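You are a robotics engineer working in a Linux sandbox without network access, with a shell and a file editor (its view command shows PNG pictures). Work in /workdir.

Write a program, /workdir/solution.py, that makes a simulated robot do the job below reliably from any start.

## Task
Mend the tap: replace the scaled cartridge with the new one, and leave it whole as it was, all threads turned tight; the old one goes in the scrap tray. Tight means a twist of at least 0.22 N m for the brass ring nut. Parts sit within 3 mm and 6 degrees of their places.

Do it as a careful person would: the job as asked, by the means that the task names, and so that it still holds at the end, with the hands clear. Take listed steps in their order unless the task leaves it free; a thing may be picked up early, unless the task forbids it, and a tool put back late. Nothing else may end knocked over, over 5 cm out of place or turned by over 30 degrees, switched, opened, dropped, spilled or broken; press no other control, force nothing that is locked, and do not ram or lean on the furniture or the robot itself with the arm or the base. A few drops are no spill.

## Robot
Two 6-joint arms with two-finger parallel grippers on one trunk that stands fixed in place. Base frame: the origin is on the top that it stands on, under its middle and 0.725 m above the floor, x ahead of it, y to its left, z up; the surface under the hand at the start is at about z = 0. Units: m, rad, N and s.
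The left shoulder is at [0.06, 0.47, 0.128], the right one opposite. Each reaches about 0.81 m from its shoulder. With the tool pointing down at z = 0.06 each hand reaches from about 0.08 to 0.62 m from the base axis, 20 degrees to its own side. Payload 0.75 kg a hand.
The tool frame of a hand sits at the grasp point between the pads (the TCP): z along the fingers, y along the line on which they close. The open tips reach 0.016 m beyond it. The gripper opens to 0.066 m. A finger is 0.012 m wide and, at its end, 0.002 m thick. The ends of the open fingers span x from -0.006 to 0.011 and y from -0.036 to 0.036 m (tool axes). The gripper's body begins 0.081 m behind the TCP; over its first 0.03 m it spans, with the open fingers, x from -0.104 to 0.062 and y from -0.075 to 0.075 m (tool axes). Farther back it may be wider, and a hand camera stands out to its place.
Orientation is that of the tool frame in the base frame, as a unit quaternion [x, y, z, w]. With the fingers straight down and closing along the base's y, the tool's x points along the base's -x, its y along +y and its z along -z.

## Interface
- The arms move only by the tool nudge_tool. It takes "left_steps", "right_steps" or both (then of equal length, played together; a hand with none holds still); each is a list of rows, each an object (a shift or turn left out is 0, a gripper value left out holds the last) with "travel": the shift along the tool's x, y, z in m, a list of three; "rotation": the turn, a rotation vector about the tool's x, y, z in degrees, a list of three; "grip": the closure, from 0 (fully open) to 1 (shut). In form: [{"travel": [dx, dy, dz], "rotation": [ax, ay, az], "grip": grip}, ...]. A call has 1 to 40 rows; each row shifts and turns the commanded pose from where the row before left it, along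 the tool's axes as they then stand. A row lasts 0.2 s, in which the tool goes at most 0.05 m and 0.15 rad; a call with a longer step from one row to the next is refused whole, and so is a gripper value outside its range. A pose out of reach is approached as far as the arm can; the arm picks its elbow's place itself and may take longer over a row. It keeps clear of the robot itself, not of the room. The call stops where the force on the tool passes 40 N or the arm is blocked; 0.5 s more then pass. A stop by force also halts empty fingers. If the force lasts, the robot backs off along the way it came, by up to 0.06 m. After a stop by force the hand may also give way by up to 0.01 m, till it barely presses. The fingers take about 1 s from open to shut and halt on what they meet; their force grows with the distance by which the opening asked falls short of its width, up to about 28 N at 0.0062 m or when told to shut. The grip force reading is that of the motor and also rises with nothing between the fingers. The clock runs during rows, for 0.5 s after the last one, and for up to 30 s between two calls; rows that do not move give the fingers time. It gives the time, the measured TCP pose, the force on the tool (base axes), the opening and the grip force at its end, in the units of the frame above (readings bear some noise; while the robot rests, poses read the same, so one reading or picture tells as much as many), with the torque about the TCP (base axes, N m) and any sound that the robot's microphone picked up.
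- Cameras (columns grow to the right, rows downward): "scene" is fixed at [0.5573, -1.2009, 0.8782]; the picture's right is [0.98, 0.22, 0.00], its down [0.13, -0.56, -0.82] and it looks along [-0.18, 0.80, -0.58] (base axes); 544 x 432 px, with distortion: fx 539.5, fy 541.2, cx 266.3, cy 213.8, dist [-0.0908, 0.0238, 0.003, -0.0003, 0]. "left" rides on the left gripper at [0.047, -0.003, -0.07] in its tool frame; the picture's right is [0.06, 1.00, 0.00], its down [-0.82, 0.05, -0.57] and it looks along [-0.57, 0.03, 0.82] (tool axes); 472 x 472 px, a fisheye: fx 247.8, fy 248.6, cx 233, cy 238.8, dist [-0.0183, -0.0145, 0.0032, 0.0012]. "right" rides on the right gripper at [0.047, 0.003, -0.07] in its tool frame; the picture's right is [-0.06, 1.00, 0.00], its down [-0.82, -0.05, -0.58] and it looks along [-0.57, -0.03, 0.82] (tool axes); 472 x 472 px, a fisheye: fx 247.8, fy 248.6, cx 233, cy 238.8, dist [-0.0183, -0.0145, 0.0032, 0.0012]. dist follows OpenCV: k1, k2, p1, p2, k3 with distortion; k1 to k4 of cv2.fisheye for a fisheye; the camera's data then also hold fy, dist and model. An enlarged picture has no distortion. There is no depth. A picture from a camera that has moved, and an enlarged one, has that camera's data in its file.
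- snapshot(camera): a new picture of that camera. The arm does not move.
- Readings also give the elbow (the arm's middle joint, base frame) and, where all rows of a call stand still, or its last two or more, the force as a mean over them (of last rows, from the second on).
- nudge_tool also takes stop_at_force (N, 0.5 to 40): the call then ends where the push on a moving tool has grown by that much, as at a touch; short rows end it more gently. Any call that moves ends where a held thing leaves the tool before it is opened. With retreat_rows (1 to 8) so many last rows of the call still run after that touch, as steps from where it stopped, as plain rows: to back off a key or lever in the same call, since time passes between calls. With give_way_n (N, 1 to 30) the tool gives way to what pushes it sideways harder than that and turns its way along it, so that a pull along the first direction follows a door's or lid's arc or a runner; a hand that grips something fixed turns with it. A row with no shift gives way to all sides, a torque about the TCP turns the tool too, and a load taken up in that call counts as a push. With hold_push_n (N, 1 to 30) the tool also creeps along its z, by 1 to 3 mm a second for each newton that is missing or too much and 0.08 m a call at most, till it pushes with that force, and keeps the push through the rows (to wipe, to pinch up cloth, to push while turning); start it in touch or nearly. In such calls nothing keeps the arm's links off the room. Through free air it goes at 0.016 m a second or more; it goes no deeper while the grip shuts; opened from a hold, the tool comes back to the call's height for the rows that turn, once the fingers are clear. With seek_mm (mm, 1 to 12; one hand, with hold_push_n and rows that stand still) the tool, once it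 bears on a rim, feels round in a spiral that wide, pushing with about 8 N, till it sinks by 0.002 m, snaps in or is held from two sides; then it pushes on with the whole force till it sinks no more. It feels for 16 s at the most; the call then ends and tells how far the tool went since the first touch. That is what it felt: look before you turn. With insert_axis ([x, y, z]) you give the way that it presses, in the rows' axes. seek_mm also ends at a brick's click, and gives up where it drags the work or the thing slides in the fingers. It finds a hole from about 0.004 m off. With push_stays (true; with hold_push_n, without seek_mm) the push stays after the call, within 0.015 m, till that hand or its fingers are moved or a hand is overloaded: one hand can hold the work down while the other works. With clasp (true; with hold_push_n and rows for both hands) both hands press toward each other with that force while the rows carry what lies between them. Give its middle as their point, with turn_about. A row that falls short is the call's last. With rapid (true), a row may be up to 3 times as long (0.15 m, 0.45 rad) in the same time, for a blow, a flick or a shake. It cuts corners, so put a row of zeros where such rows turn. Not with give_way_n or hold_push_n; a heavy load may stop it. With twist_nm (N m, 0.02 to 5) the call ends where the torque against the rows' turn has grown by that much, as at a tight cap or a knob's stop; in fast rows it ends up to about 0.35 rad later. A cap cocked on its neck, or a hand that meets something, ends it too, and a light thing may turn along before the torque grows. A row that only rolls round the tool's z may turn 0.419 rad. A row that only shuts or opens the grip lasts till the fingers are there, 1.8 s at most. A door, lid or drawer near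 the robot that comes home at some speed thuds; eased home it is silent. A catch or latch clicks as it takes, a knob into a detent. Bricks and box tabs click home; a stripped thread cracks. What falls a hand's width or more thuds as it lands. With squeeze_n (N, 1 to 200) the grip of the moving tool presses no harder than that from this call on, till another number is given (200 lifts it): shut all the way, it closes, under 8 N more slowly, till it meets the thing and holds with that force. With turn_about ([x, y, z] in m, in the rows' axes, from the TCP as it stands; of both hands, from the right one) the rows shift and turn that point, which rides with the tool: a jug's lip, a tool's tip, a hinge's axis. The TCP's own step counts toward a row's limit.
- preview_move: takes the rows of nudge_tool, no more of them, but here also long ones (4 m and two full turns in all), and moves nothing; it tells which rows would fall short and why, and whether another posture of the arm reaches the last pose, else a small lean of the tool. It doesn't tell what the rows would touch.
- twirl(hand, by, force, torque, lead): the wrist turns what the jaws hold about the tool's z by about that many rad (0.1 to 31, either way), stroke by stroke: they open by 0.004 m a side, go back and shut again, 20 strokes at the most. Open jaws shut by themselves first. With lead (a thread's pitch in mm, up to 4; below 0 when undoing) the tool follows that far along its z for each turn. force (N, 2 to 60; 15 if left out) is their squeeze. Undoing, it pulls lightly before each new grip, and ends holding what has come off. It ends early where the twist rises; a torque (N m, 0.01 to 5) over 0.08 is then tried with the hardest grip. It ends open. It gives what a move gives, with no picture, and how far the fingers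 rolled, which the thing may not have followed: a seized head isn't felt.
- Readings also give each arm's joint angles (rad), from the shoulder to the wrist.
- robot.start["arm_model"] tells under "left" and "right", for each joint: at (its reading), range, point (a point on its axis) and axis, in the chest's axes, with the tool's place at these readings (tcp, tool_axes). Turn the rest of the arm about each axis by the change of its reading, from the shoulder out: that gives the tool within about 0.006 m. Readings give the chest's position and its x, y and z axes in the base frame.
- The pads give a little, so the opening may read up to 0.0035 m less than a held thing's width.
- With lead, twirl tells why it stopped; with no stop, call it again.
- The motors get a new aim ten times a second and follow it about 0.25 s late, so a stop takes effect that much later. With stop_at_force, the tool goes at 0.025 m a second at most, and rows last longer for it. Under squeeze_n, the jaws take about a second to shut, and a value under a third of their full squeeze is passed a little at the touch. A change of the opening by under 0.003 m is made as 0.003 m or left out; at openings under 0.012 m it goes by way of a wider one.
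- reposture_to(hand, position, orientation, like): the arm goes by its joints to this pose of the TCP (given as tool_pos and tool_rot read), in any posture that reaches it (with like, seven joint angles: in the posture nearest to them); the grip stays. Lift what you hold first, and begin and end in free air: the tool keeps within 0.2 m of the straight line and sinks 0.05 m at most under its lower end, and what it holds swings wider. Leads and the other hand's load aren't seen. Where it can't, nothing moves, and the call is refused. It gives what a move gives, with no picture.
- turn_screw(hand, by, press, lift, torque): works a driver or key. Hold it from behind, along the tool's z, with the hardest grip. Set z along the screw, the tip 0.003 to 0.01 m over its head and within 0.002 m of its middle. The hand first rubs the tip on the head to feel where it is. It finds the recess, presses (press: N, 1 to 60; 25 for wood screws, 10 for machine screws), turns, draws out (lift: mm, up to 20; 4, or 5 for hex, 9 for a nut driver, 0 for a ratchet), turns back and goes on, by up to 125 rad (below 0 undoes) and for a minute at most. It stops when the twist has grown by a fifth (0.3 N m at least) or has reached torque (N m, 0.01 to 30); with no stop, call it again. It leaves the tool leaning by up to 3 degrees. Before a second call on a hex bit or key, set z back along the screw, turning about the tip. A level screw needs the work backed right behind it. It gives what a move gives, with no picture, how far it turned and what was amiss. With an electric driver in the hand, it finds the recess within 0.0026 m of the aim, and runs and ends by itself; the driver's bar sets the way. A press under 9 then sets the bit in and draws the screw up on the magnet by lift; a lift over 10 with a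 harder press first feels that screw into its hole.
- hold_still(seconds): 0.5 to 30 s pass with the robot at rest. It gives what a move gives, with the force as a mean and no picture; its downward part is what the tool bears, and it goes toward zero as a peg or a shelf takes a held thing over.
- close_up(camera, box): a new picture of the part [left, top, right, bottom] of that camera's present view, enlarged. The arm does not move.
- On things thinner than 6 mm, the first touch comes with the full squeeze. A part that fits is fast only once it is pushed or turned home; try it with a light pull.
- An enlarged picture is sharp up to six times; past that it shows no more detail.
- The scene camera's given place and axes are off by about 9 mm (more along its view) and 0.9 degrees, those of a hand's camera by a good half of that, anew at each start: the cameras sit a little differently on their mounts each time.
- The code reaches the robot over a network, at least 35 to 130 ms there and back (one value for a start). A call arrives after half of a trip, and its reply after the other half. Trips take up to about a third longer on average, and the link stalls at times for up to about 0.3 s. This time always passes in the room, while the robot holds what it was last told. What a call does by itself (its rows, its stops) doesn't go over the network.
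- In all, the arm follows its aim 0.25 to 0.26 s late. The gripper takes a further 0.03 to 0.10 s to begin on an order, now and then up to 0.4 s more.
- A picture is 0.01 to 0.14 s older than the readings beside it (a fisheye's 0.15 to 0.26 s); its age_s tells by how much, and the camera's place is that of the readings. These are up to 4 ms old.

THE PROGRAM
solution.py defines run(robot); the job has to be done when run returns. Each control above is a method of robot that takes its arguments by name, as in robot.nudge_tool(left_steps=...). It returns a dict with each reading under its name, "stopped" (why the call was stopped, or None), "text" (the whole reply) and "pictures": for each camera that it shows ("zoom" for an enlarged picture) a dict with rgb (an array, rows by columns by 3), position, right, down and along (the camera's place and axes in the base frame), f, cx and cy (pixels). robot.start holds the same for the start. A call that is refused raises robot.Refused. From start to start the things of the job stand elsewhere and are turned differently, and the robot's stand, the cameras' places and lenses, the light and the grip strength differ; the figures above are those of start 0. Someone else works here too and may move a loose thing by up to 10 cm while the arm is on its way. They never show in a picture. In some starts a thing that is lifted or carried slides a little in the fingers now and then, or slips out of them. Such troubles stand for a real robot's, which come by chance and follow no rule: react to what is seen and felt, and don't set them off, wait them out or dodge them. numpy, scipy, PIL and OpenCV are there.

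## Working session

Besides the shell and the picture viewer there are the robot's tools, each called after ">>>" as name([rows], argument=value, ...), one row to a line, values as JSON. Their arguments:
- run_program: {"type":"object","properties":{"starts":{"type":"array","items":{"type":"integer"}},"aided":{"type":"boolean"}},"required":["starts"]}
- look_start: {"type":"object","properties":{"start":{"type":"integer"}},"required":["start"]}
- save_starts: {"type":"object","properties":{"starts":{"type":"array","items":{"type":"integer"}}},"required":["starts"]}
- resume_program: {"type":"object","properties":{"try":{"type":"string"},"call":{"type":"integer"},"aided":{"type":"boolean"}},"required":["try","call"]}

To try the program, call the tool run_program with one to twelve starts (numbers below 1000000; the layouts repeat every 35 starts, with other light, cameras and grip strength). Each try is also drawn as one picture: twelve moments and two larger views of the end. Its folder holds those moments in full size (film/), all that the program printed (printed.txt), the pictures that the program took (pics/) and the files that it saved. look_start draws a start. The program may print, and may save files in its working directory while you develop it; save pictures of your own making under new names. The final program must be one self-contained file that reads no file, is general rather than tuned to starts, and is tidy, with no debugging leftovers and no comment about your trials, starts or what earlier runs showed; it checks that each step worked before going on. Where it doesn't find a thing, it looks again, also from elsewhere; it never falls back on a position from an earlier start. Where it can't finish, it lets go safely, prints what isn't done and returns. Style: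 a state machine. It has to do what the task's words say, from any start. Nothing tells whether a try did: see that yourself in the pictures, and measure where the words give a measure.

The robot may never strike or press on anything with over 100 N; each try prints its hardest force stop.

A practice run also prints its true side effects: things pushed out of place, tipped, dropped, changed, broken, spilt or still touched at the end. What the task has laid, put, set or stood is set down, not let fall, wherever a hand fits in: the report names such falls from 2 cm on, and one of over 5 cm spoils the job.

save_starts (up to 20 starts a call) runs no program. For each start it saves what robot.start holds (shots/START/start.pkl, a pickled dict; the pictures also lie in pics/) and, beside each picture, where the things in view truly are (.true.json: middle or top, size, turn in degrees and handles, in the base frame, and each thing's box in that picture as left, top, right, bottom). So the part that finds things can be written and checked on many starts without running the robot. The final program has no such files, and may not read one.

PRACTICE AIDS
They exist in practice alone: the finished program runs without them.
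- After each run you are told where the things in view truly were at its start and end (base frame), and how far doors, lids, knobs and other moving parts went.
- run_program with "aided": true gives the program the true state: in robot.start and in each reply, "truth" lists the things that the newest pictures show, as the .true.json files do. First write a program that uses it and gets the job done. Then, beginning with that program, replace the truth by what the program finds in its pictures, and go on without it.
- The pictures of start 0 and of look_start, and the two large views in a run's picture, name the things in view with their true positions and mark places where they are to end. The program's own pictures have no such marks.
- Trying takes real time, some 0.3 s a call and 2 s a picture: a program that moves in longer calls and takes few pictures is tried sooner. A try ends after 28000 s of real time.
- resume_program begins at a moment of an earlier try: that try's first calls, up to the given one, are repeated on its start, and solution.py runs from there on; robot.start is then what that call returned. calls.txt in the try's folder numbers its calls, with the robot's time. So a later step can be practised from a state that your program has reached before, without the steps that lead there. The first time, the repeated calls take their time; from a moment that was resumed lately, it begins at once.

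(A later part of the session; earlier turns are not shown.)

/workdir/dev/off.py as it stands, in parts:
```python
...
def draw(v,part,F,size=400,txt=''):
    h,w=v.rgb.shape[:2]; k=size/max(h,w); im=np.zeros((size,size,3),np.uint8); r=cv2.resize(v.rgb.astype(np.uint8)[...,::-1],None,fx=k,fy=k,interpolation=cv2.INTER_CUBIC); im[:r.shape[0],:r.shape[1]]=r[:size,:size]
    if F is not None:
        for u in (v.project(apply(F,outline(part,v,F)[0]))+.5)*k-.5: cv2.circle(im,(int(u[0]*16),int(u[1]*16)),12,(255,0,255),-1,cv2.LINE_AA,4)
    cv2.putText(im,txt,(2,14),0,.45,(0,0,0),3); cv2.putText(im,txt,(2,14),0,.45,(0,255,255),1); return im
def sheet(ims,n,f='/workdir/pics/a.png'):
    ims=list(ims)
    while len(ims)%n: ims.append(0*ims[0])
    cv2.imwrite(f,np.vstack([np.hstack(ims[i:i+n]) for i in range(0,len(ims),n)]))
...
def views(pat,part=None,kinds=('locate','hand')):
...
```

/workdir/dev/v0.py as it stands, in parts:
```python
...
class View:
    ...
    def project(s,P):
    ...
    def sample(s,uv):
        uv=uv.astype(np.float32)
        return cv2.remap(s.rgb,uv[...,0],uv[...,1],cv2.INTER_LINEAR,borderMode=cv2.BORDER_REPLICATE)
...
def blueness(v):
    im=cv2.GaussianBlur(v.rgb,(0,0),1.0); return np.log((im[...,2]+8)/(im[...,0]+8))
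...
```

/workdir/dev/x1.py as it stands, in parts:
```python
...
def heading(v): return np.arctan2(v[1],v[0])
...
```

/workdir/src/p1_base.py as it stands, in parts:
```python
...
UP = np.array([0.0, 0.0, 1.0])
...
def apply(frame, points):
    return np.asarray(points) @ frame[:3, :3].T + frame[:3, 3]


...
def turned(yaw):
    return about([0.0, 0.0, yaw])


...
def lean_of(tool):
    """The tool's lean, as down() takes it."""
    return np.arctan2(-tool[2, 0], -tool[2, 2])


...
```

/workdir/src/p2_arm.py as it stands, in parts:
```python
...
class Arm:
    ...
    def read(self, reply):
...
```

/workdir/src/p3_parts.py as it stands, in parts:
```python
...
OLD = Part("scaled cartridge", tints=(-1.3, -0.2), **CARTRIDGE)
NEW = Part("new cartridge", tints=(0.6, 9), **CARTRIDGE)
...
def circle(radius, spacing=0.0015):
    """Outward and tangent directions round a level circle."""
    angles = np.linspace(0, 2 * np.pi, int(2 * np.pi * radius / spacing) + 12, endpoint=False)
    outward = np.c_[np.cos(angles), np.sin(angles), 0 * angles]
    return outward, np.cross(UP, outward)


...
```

```bash
cd /workdir && cat dev/spy.py; cat tools/mk tools/sm tools/lc tools/tr tools/vw; cat dev/f2.py; cat dev/sub.py; cat dev/off.py; ls
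```

```text
# ================= dev harness (not part of the final program)
import pickle, time, traceback
def tilt(frame): return np.arccos(np.clip(frame[2, 2], -1.0, 1.0))
np.set_printoptions(precision=1, suppress=True, linewidth=200)
_LOG = open('log.txt', 'w'); _S = dict(n=0, truth={}, last=None, views=[], job=None, t=0, free=[])
def log(*a): _LOG.write(f"{_S['n']} " + ' '.join(str(x) for x in a) + '\n'); _LOG.flush()
class Spy:
    def __init__(s, robot): s.r = robot; s.start = robot.start; s.Refused = robot.Refused; s.note(robot.start); _S['first'] = dict(_S['truth'])
    def note(s, r):
        _S['now'] = {t['name']: t for t in r.get('truth') or [] if 'centre' in t}; _S['truth'].update(_S['now'])
    def __getattr__(s, name):
        def f(**kw):
            _S['n'] += 1; r = _S['last'] = getattr(s.r, name)(**kw)
            _S.setdefault('trace', []).append(dict(n=_S['n'], name=name, fn=[f.name for f in traceback.extract_stack()[-7:-1]], kw=kw, r={k: v for k, v in r.items() if k not in ('pictures', 'text', 'truth')}, truth=r.get('truth') if r.get('pictures') else None, tap=_S['job'] and _S['job'].scene.tap))
            if r.get('pictures'): s.note(r); _S['pic'] = list(r['pictures'].values())[0]
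            if r['stopped']: log('STOP', r['stopped'][:130].replace('; the commanded pose is now the measured one', ''))
            if r.get('heard'): log('HEARD', r['heard'], 'fz', r['right_ft_force'][2])
            return r
        return f
def _true(part):
    t = _S['now'].get(part.name); 
    if t is None or 'W' not in _S: return None
    return apply(_S['W'], t['centre']), t['yaw'], t.get('tilt', 0), t['size']
def _err(part, F):
    t = _true(part)
    if t is None: return ''
    loc = lambda p: apply(inv(_S['job'].scene.tap), p) * 1000
    if F is None: return f'TRUE at {loc(t[0])} tilt {t[2]}'
    return f"err {(apply(F, [-.027 * (part is LEVER), 0, part.height / 2]) - t[0]) * 1000} tilt {np.degrees(tilt(F)):.0f}/{t[2]}"
def _hook(cls, name, after):
    f = getattr(cls, name)
    def g(self, *a, **k):
        r = f(self, *a, **k); after(self, r, *a, **k); return r
    g.__name__ = name; setattr(cls, name, g)
def _keep(kind, part, guess, res=None):
    a = _S['job'].arm; p = dict(_S['pic']); p['rgb'] = cv2.imencode('.png', p['rgb'])[1]
    _S['views'].append(dict(kind=kind, n=_S['n'], part=part and part.name, guess=guess, res=res, pic=p, tool=a.tool(), mount=a.mount, gap=a.gap, tap=_S['job'].scene.tap, grey=_S['job'].scene.grey, true=part and _true(part), W=_S.get('W'), now=_S['now']))
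_refine = refine
def refine(*a, **k):
    r = _refine(*a, **k); _S.setdefault('sh', []).append(round(float(r[1]), 2)); return r
def _sh(): return max(_S.pop('sh', [0]))
def _cal(self, r):
    a = self.arm; d = _S['first'].get('chrome dome')
    if d: _S['W'] = self.tap @ inv(pose(turned(np.radians(d['yaw'] + 90)), [*d['centre'][:2], 0]))
    _S['tap0'] = self.tap
    log('calib', self.tap[:2, 3] * 1000, round(np.degrees(yaw_of(self.tap)) - 90, 1), 'lift', round(a.lift * 1000, 1), np.degrees(a.offsets[1:]), (a.mount - a.told_mount)[:3, 3] * 1000)
def _loc(self, r, part, guess, *a, **k):
    _keep('locate', part, guess, r); log('locate', part.name, None if r is None else apply(inv(self.tap), r[:3, 3]) * 1000, '' if r is None or part is not LEVER else 'yaw %.1f' % np.degrees(wrap(yaw_of(r) - yaw_of(self.tap))), _sh(), _err(part, r))
def _inh(self, r):
    part, grasp = self.arm.part, self.arm.grasp
    _keep('hand', part, grasp, r); log('hand', part.name, None if r is None else f"{r[:3, 3] * 1000} d {(r - grasp)[:3, 3] * 1000} {np.degrees(rotvec(r[:3, :3] @ grasp[:3, :3].T))}", _sh(), self.arm.gap, _err(part, None if r is None else self.arm.tool() @ r))
_fp = fit_plate
def fit_plate(*a):
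    r = _fp(*a); _S['marks'] = np.r_[on_each_side(r[1][0]), on_each_side(plate_outline(a[0], r[0])[0])]; return r
def _tap(self, r, guess, reaches):
    d = inv(_S['tap0']) @ self.tap; t = _S['now'].get('mixer tap body'); e = ''
    if t and 'W' in _S: e = 'err %s' % ((apply(self.tap, [-.0313, 0, .06]) - apply(_S['W'], t['centre']))[:2] * 1000)
    if not r or min(_S['marks']) < 18: _keep('tap', None, None)
    log('tap', r, _S['marks'], d[:2, 3] * 1000, round(np.degrees(yaw_of(d)), 1), e)
def _tray(self, r, view, *a):
    t = _S['truth'].get('scrap tray'); _keep('tray', None, None)
    if r: log('tray', apply(inv(self.tap), self.tray[:3, 3])[:2] * 1000, '' if not (t and 'W' in _S) else (self.tray[:3, 3] - apply(_S['W'], t['centre']))[:2] * 1000)
def _desc(self, r, goal, tip=PAD, *a, **k):
    h = _S['job'].hand
    if not r: log(' touch', 'tip', apply(inv(_S['job'].scene.tap) @ self.tool(), tip) * 1000, 'fz', self.borne)
def _rd(self, r, reply):
    if self.side == 'right' and _S.get('trace'): _S['trace'][-1].update(tool=self.tool(), q=self.q)
_hook(Arm, 'read', _rd)
_steer = Arm.steer
def _st(self, goal, rise, *a, **k):
    z = self.height(); _steer(self, goal, rise, *a, **k)
    if abs(rise) > .0025 and (self.height() - z) / rise > .85: _S['free'].append((np.sign(rise), self.borne))
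Arm.steer = _st
_hook(Scene, 'calibrate', _cal); _hook(Scene, 'locate', _loc); _hook(Scene, 'in_hand', _inh); _hook(Scene, 'fit_tap', _tap); _hook(Scene, 'spot_tray', _tray); _hook(Arm, 'descend', _desc)
_hook(Arm, 'seek', lambda self, r: log(' SEEK ->', apply(inv(_S['job'].scene.tap), _S['job'].hand.foot()) * 1000))
_hook(Arm, 'mean_twist', lambda self, r: _S.setdefault('tw', []).append(f'{np.degrees(self.q[5]):.0f}:{r * 100:.0f}'))
_hook(Wrench, 'pull_tight', lambda self, r: log('TIGHT', r, 'foot', round(self.foot * 1000, 1), 'grip', _S['last'].get('right_grasp_force'), 'gap', self.arm.gap, *_S.pop('tw')[-9:]))
_hook(Scene, 'in_tray', lambda self, r, f: log('in_tray', r))
_pull = Arm.pull
def _pl(self, *a):
    n = _S['n']; r = _pull(self, *a); F = np.array([d['r']['right_ft_force'] for d in _S['trace'][n:]] or [[0, 0, 0]])
    log(' pull', self.part and self.part.name, r, 'fz', F[:, 2].min(), 'side', round(norm(F[:, :2], axis=1).max())); return r
Arm.pull = _pl
_init = Trouble.__init__
def _tr(self, *a): log('TROUBLE', *a, 'gap', _S['job'] and _S['job'].arm.gap); _init(self, *a)
Trouble.__init__ = _tr
def run(robot):
    job = _S['job'] = Job(Spy(robot)); t = time.process_time()
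    try: job.run()
    finally:
        f = np.array(_S['free'] or [(0, 0)]); d = f[f[:, 0] < 0, 1]
        log('end cpu', round(time.process_time() - t), 'drag', np.percentile(d, [10, 50, 90]) if len(d) else '')
        pickle.dump(_S['views'], open('views.pkl', 'wb')); pickle.dump((_S['trace'], _S.get('W')), open('trace.pkl', 'wb'))
#!/bin/bash
cd /workdir; if [ "$1" = final ]; then cat src/p*.py > solution.py; else cat src/p*.py dev/spy.py $1 > solution.py; fi; python -m pyflakes solution.py 2>/dev/null | head; python -c "import ast;ast.parse(open('solution.py').read())"
#!/bin/bash
# sm RUN [lines]: troubles of each start
for d in /workdir/runs/$1_start*; do s=${d##*start}; echo "== $s $(grep -h TIGHT $d/log.txt | awk '{printf "%s grip %s %s; ",$3,$7,$NF}')"; /workdir/tools/lg $1 $s 100 | grep -E "TROUBLE|SEEK|hand.*None" | head -${2:-6}; done
#!/usr/bin/env python
# lc RUN START [from [to]] : compact log (failed locates collapsed)
import sys,re
a=sys.argv; lo=int(a[3]) if len(a)>3 else 0; hi=int(a[4]) if len(a)>4 else 1e9; k=0; last=''
for l in open(f'/workdir/runs/{a[1]}_start{a[2]}/log.txt'):
    n=l.split()[0]
    if not n.isdigit() or not lo<=int(n)<=hi or ' tap True' in l or ' HEARD pop' in l: continue
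    for x,y in (('new cartridge','NEW'),('scaled cartridge','OLD'),('brass ring nut','NUT'),('chrome dome','DOME'),('tap lever','LEVER'),(' (right hand)',''),('; the commanded pose is now the measured one','')): l=l.replace(x,y)
    l=re.sub(r'\[([0-9.]+(, [0-9.]+)+)\]',lambda m:str(max(eval(m[0]))),l); l=re.sub(r'\s+',' ',l).replace('[ ','[').replace(' ]',']')
    if re.search(r'locate \w+ None',l): k+=1; last=l; continue
    if k: print(f'({k}x) {last[:80]}'); k=0
    print(l[:125])
if k: print(f'({k}x) {last[:80]}')
#!/usr/bin/env python
# tr RUN START from to [step]: pad place about the tap in (radial, tangential, z) mm, force in the same axes
import sys
exec(open('/workdir/dev/off.py').read())
T,W=pickle.load(open(f'/workdir/runs/{sys.argv[1]}_start{sys.argv[2]}/trace.pkl','rb'))
for d in T[int(sys.argv[3])-1:int(sys.argv[4]):int((sys.argv+[1])[5])]:
    if 'tool' not in d: print(d['n'],d['name']); continue
    if d['name']=='hold_still': continue
    r=d['r']; p=apply(d['tool'],[0,0,.008]); A=turned(heading(p-[.06,-.47,0])); p=(p-d['tap'][:3,3])@A*1000; f=np.array(r.get('right_mean force',r['right_ft_force']))@A
    fn=[x for x in d['fn'] if x not in('g','f','_st','nudge','follow','run')][-2:]
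    print(d['n'],'/'.join(x[:6] for x in fn),'%.1f %.1f %.1f'%tuple(p),'F %.0f %.0f %.0f'%tuple(f),'tz%.0f'%(100*r['right_ft_torque'][2]),'r%.0f'%np.degrees(d['q'][5]),'g%.1f'%(1000*r['right_finger_gap']))
#!/usr/bin/env python
# vw RUN START:n,n,n START:n ... -> pics/a.png
import sys
exec(open('/workdir/dev/off.py').read())
ims=[]
for a in sys.argv[2:]:
    s,ns=a.split(':'); V=pickle.load(open(f'/workdir/runs/{sys.argv[1]}_start{s}/views.pkl','rb'))
    for n in map(int,ns.split(',')):
        d=min(V,key=lambda d:abs(d['n']-n)); p=dict(d['pic']); p['rgb']=cv2.imdecode(p['rgb'],1)
        v=mk(p,d['tool']@d['mount'],d['tool'],d['gap']); part={x.name:x for x in (OLD,NEW,NUT,DOME,LEVER)}.get(d['part'])
        F=d.get('res'); F=d['guess'] if F is None else F
        if F is not None and d['kind']=='hand': F=d['tool']@F
        ims.append(draw(v,part,F if part else None,330,f"{s}:{d['n']} {d['kind']}"))
sheet(ims,min(4,len(ims)))
# fault injection: parts slip out of the fingers at lifts
_rng=np.random.default_rng(); _done=set(); _follow=Arm.follow
PDROP=lambda part,ontap: 1.0 if part in (OLD,NEW) else 0.4 if (part is NUT and ontap) else 0.0
def _f(self,path):
    job=_S['job']
    if self.part is not None and job.hand.holds() and self.part not in job.scene.fitted and _S.get('z0') is not None:
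        z=[self.tool(q)[2,3]-_S['z0'] for q in path]; key=(self.part.name,_S['z0']>.1)
        if z[-1]>_S['gain'] and key not in _done:
            _done.add(key)
            if _rng.random()<PDROP(self.part,key[1]):
                _follow(self,path[:int(np.argmax(np.array(z)>_S['gain']))+1])
                self.open_to(self.gap+.006); self.nudge([row()]*2); self.open_to(0.0); log('=== DROP',*key,round(1000*(self.height()-_S['z0'])))
                self.stopped='injected'; return
    _follow(self,path)
Arm.follow=_f
_hook(Hand,'close_on',lambda self,r,*a: _S.update(z0=self.arm.height(),gain=_rng.uniform(.045,.06 if self.arm.height()>.1 else .11)))
import os; os.chdir('/workdir')
def sub(f,a,b,n=1):
    f={1:'src/p1_base.py',2:'src/p2_arm.py',3:'src/p3_parts.py',4:'src/p4_scene.py',5:'src/p5_job.py'}.get(f,f)
    s=open(f).read(); assert s.count(a)>=1,(f,a); open(f,'w').write(s.replace(a,b) if n==0 else s.replace(a,b,n))
def between(f,a,b,new):
    f={1:'src/p1_base.py',2:'src/p2_arm.py',3:'src/p3_parts.py',4:'src/p4_scene.py',5:'src/p5_job.py'}.get(f,f)
    s=open(f).read(); i=s.index(a); j=s.index(b,i); open(f,'w').write(s[:i]+new+s[j:])
exec(open('/workdir/src/p1_base.py').read()); exec(open('/workdir/src/p3_parts.py').read())
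import pickle,json,types
np.set_printoptions(precision=2,suppress=True,linewidth=200)
def mk(pic,cam,tool,gap): return View(pic,types.SimpleNamespace(q=None,part=None,grasp=None,gap=gap,tool=lambda:tool,mount=inv(tool)@cam))
def draw(v,part,F,size=400,txt=''):
    h,w=v.rgb.shape[:2]; k=size/max(h,w); im=np.zeros((size,size,3),np.uint8); r=cv2.resize(v.rgb.astype(np.uint8)[...,::-1],None,fx=k,fy=k,interpolation=cv2.INTER_CUBIC); im[:r.shape[0],:r.shape[1]]=r[:size,:size]
    if F is not None:
        for u in (v.project(apply(F,outline(part,v,F)[0]))+.5)*k-.5: cv2.circle(im,(int(u[0]*16),int(u[1]*16)),12,(255,0,255),-1,cv2.LINE_AA,4)
    cv2.putText(im,txt,(2,14),0,.45,(0,0,0),3); cv2.putText(im,txt,(2,14),0,.45,(0,255,255),1); return im
def sheet(ims,n,f='/workdir/pics/a.png'):
    ims=list(ims)
    while len(ims)%n: ims.append(0*ims[0])
    cv2.imwrite(f,np.vstack([np.hstack(ims[i:i+n]) for i in range(0,len(ims),n)]))
import glob
PARTS={x.name:x for x in (OLD,NEW,NUT,DOME,LEVER)}
def views(pat,part=None,kinds=('locate','hand')):
    for f in sorted(glob.glob(f'/workdir/runs/{pat}/views.pkl')):
        for d in pickle.load(open(f,'rb')):
            if d['kind'] in kinds and (part is None or d['part']==part.name):
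                p=dict(d['pic']); p['rgb']=cv2.imdecode(p['rgb'],1); d['id']=f.split('/')[-2].replace('_start','/')+':%d'%d['n']
                d['v']=mk(p,d['tool']@d['mount'],d['tool'],d['gap']); F=d.get('res')
                d['F']=None if F is None else d['tool']@F if d['kind']=='hand' else F
                if d['guess'] is not None: d['G']=d['tool']@d['guess'] if d['kind']=='hand' else d['guess']
                yield d
dev
pics
runs
shots
solution.py
src
src_025
start0
tools
```

```bash
cd /workdir && tools/mk final && tools/lc 028 28 | head -40
```

```text
26 calib [344.5 -54.] -85.9 lift -1.0 [-0.2 -0.2 3.4 1.3 -2.1] [0.4 -7.9 8.3] 
29 tray [-122.2 200.5] [7.6 -3.] 
30 locate NEW [21.8 164.3 11.6] 0.68 err [0.2 -0.8 -0.9] tilt 0/0 
64 pull LEVER True fz -21.5 side 16 
66 hand LEVER [1.3 -0.2 19.2] d [-0.4 -0.2 1.5] [-0.1 0. -0.1] 0.87 0.0413 err [-0.3 -0.5 0.6] tilt 0/1 
69 hand LEVER [1. -0.2 19.5] d [-0.2 0.1 0.2] [-0. -0.2 0.5] 0.83 0.0413 err [0.7 -0.4 0.5] tilt 1/2 
85 touch tip [-51.3 -151.6 11.4] fz 13.69 
90 locate LEVER [-51.7 -151.7 11.7] yaw 42.1 0.67 err [1.5 -0.4 -0.3] tilt 0/0 
116 pull DOME True fz -17.1 side 10 
118 hand DOME [2.3 0.1 18.9] d [-0.5 0.1 -0.1] [-0. -1.8 -0.] 0.74 0.0543 err [-0.1 -0.5 0.7] tilt 2/0 
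121 hand DOME [2.5 0.1 19.] d [0.1 -0. 0.1] [-0. -0.5 -0.] 0.89 0.0543 err [-0.5 -1.3 -0.5] tilt 1/1 
137 touch tip [-134.8 -96.8 11.6] fz 12.84 
145 locate DOME [-135.2 -96.8 11.6] 0.75 err [0.7 -0.5 -0.9] tilt 0/0 
221 pull NUT True fz -5.1 side 6 
225 === DROP NUT True 58 
225 TROUBLE injected gap 0.0 
234 locate NUT [0.8 0. 102.8] 0.88 err [-1.1 -2.9 -0.2] tilt 0/0 
265 pull NUT True fz -4.9 side 9 
267 hand NUT [-0.1 -0.2 17.5] d [0.3 -0.2 -0.3] [-0.1 0.4 0.] 0.93 0.0475 err [0.3 -0.7 1.2] tilt 1/1 
270 hand NUT [0. -0.3 18.9] d [0.1 -0.2 1.4] [0.1 1.2 -0.] 0.84 0.0473 err [0.8 -0.7 0.3] tilt 0/1 
286 touch tip [41.7 -194.7 12.3] fz 13.64 
291 locate NUT [40.2 -195.5 12.3] 0.83 err [0.6 -1. 0.3] tilt 0/0 
294 tray [-129. 200.2] [1.5 -2.9] 
294 in_tray False 
344 STOP stopped in row 3: the force on the tool passed its limit at 40 N (the readings are from after the stop); the command
344 pull OLD False fz -23.1 side 34 
345 hand OLD [30.3 -0.4 59.7] d [4.6 -0.4 2.4] [-0. 5.5 0.] 0.62 0.0108 err [0.8 -0. -1.1] tilt 6/2 
347 TROUBLE the OLD did not come off gap 0.0108 
355 tray [-128.9 201.4] [1.5 -3.3] 
355 in_tray False 
377 TROUBLE the fingers did not get the OLD gap 0.0329 
386 tray [-129. 201.] [1.1 -3.6] 
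386 in_tray False 
405 TROUBLE the fingers did not get the OLD gap 0.0329 
413 tray [-128.8 201.] [1.3 -3.6] 
413 in_tray False 
432 TROUBLE the fingers did not get the OLD gap 0.0329 
441 tray [-128.4 201.2] [1.8 -3.3] 
441 in_tray False 
461 TROUBLE the fingers did not get the OLD gap 0.0329 
```

>>> run_program(starts=[100,101])

```text
start 100: the program ran to its end; ended at 1140 s after 736 calls; force stops 0; side effects: none; picture: runs/029_start100/film.png
truly, at the start (base frame, m): mixer tap body middle [0.356, -0.297, 0.06], turned -23.0 degrees; new cartridge middle [0.278, -0.084, 0.044], turned 122.0 degrees; chrome dome middle [0.368, -0.268, 0.109], turned -23.0 degrees; tap lever middle [0.358, -0.293, 0.133], turned -23.0 degrees; scrap tray top [0.142, -0.124, 0.016], turned -48.0 degrees; utility room door lever middle [0.416, 0.479, 0.296], turned to -0.0 degrees (shut 0.0, open 40.0); plumbing board middle [0.346, -0.276, 0.006], turned -48.0 degrees; utility room door middle [0.613, 0.69, 0.274], turned to 88.0 degrees (shut 0.0, open 100.0); scrap tray middle [0.142, -0.124, 0.025], turned -48.0 degrees; tap leaflet middle [0.567, -0.093, 0.133], turned -46.0 degrees
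truly, at the end (base frame, m): mixer tap body middle [0.355, -0.297, 0.06], turned -23.0 degrees; new cartridge middle [0.368, -0.268, 0.105], turned 94.0 degrees; chrome dome middle [0.368, -0.268, 0.109], turned -22.0 degrees; tap lever middle [0.357, -0.293, 0.133], turned -23.0 degrees; scaled cartridge middle [0.142, -0.126, 0.048], turned 19.0 degrees; scrap tray top [0.142, -0.123, 0.016], turned -48.0 degrees; utility room door lever middle [0.416, 0.479, 0.296], turned to -0.0 degrees (shut 0.0, open 40.0); plumbing board middle [0.346, -0.277, 0.006], turned -48.0 degrees; utility room door middle [0.613, 0.69, 0.274], turned to 88.0 degrees (shut 0.0, open 100.0); scrap tray middle [0.142, -0.123, 0.025], turned -48.0 degrees; tap leaflet middle [0.567, -0.093, 0.133], turned -46.0 degrees
truly, parts that move: utility room door lever turns from 0 (shut) to 40 (open) degrees: -0 at the start, -0 to -0 on the way, -0 at the end; utility room door turns from 0 (shut) to 100 (open) degrees: 88 at the start, 88 to 88 on the way, 88 at the end
The tap is mended, and the scaled cartridge is in the scrap tray.

start 101: the program ran to its end; ended at 1087 s after 729 calls; force stops 0; side effects: none; picture: runs/029_start101/film.png
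truly, at the start (base frame, m): mixer tap body middle [0.337, -0.326, 0.06], turned -14.0 degrees; new cartridge middle [0.305, -0.133, 0.044], turned -150.0 degrees; chrome dome middle [0.344, -0.295, 0.109], turned -14.0 degrees; tap lever middle [0.338, -0.321, 0.133], turned -14.0 degrees; scrap tray top [0.13, -0.13, 0.016], turned -45.0 degrees; utility room door lever middle [0.416, 0.479, 0.296], turned to -0.0 degrees (shut 0.0, open 40.0); plumbing board middle [0.343, -0.27, 0.006], turned -45.0 degrees; utility room door middle [0.613, 0.69, 0.274], turned to 88.0 degrees (shut 0.0, open 100.0); scrap tray middle [0.13, -0.13, 0.025], turned -45.0 degrees
truly, at the end (base frame, m): mixer tap body middle [0.336, -0.326, 0.06], turned -14.0 degrees; new cartridge middle [0.344, -0.295, 0.105], turned -173.0 degrees; chrome dome middle [0.344, -0.295, 0.109], turned -12.0 degrees; tap lever middle [0.337, -0.321, 0.133], turned -15.0 degrees; scaled cartridge middle [0.129, -0.132, 0.048], turned 27.0 degrees; scrap tray top [0.129, -0.13, 0.016], turned -45.0 degrees; utility room door lever middle [0.416, 0.479, 0.296], turned to -0.0 degrees (shut 0.0, open 40.0); plumbing board middle [0.342, -0.271, 0.006], turned -45.0 degrees; utility room door middle [0.613, 0.69, 0.274], turned to 88.0 degrees (shut 0.0, open 100.0); scrap tray middle [0.129, -0.13, 0.025], turned -45.0 degrees; tap leaflet middle [0.511, -0.033, 0.133], turned -47.0 degrees
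truly, parts that move: utility room door lever turns from 0 (shut) to 40 (open) degrees: -0 at the start, -0 to -0 on the way, -0 at the end; utility room door turns from 0 (shut) to 100 (open) degrees: 88 at the start, 88 to 88 on the way, 88 at the end
The tap is mended, and the scaled cartridge is in the scrap tray.
```

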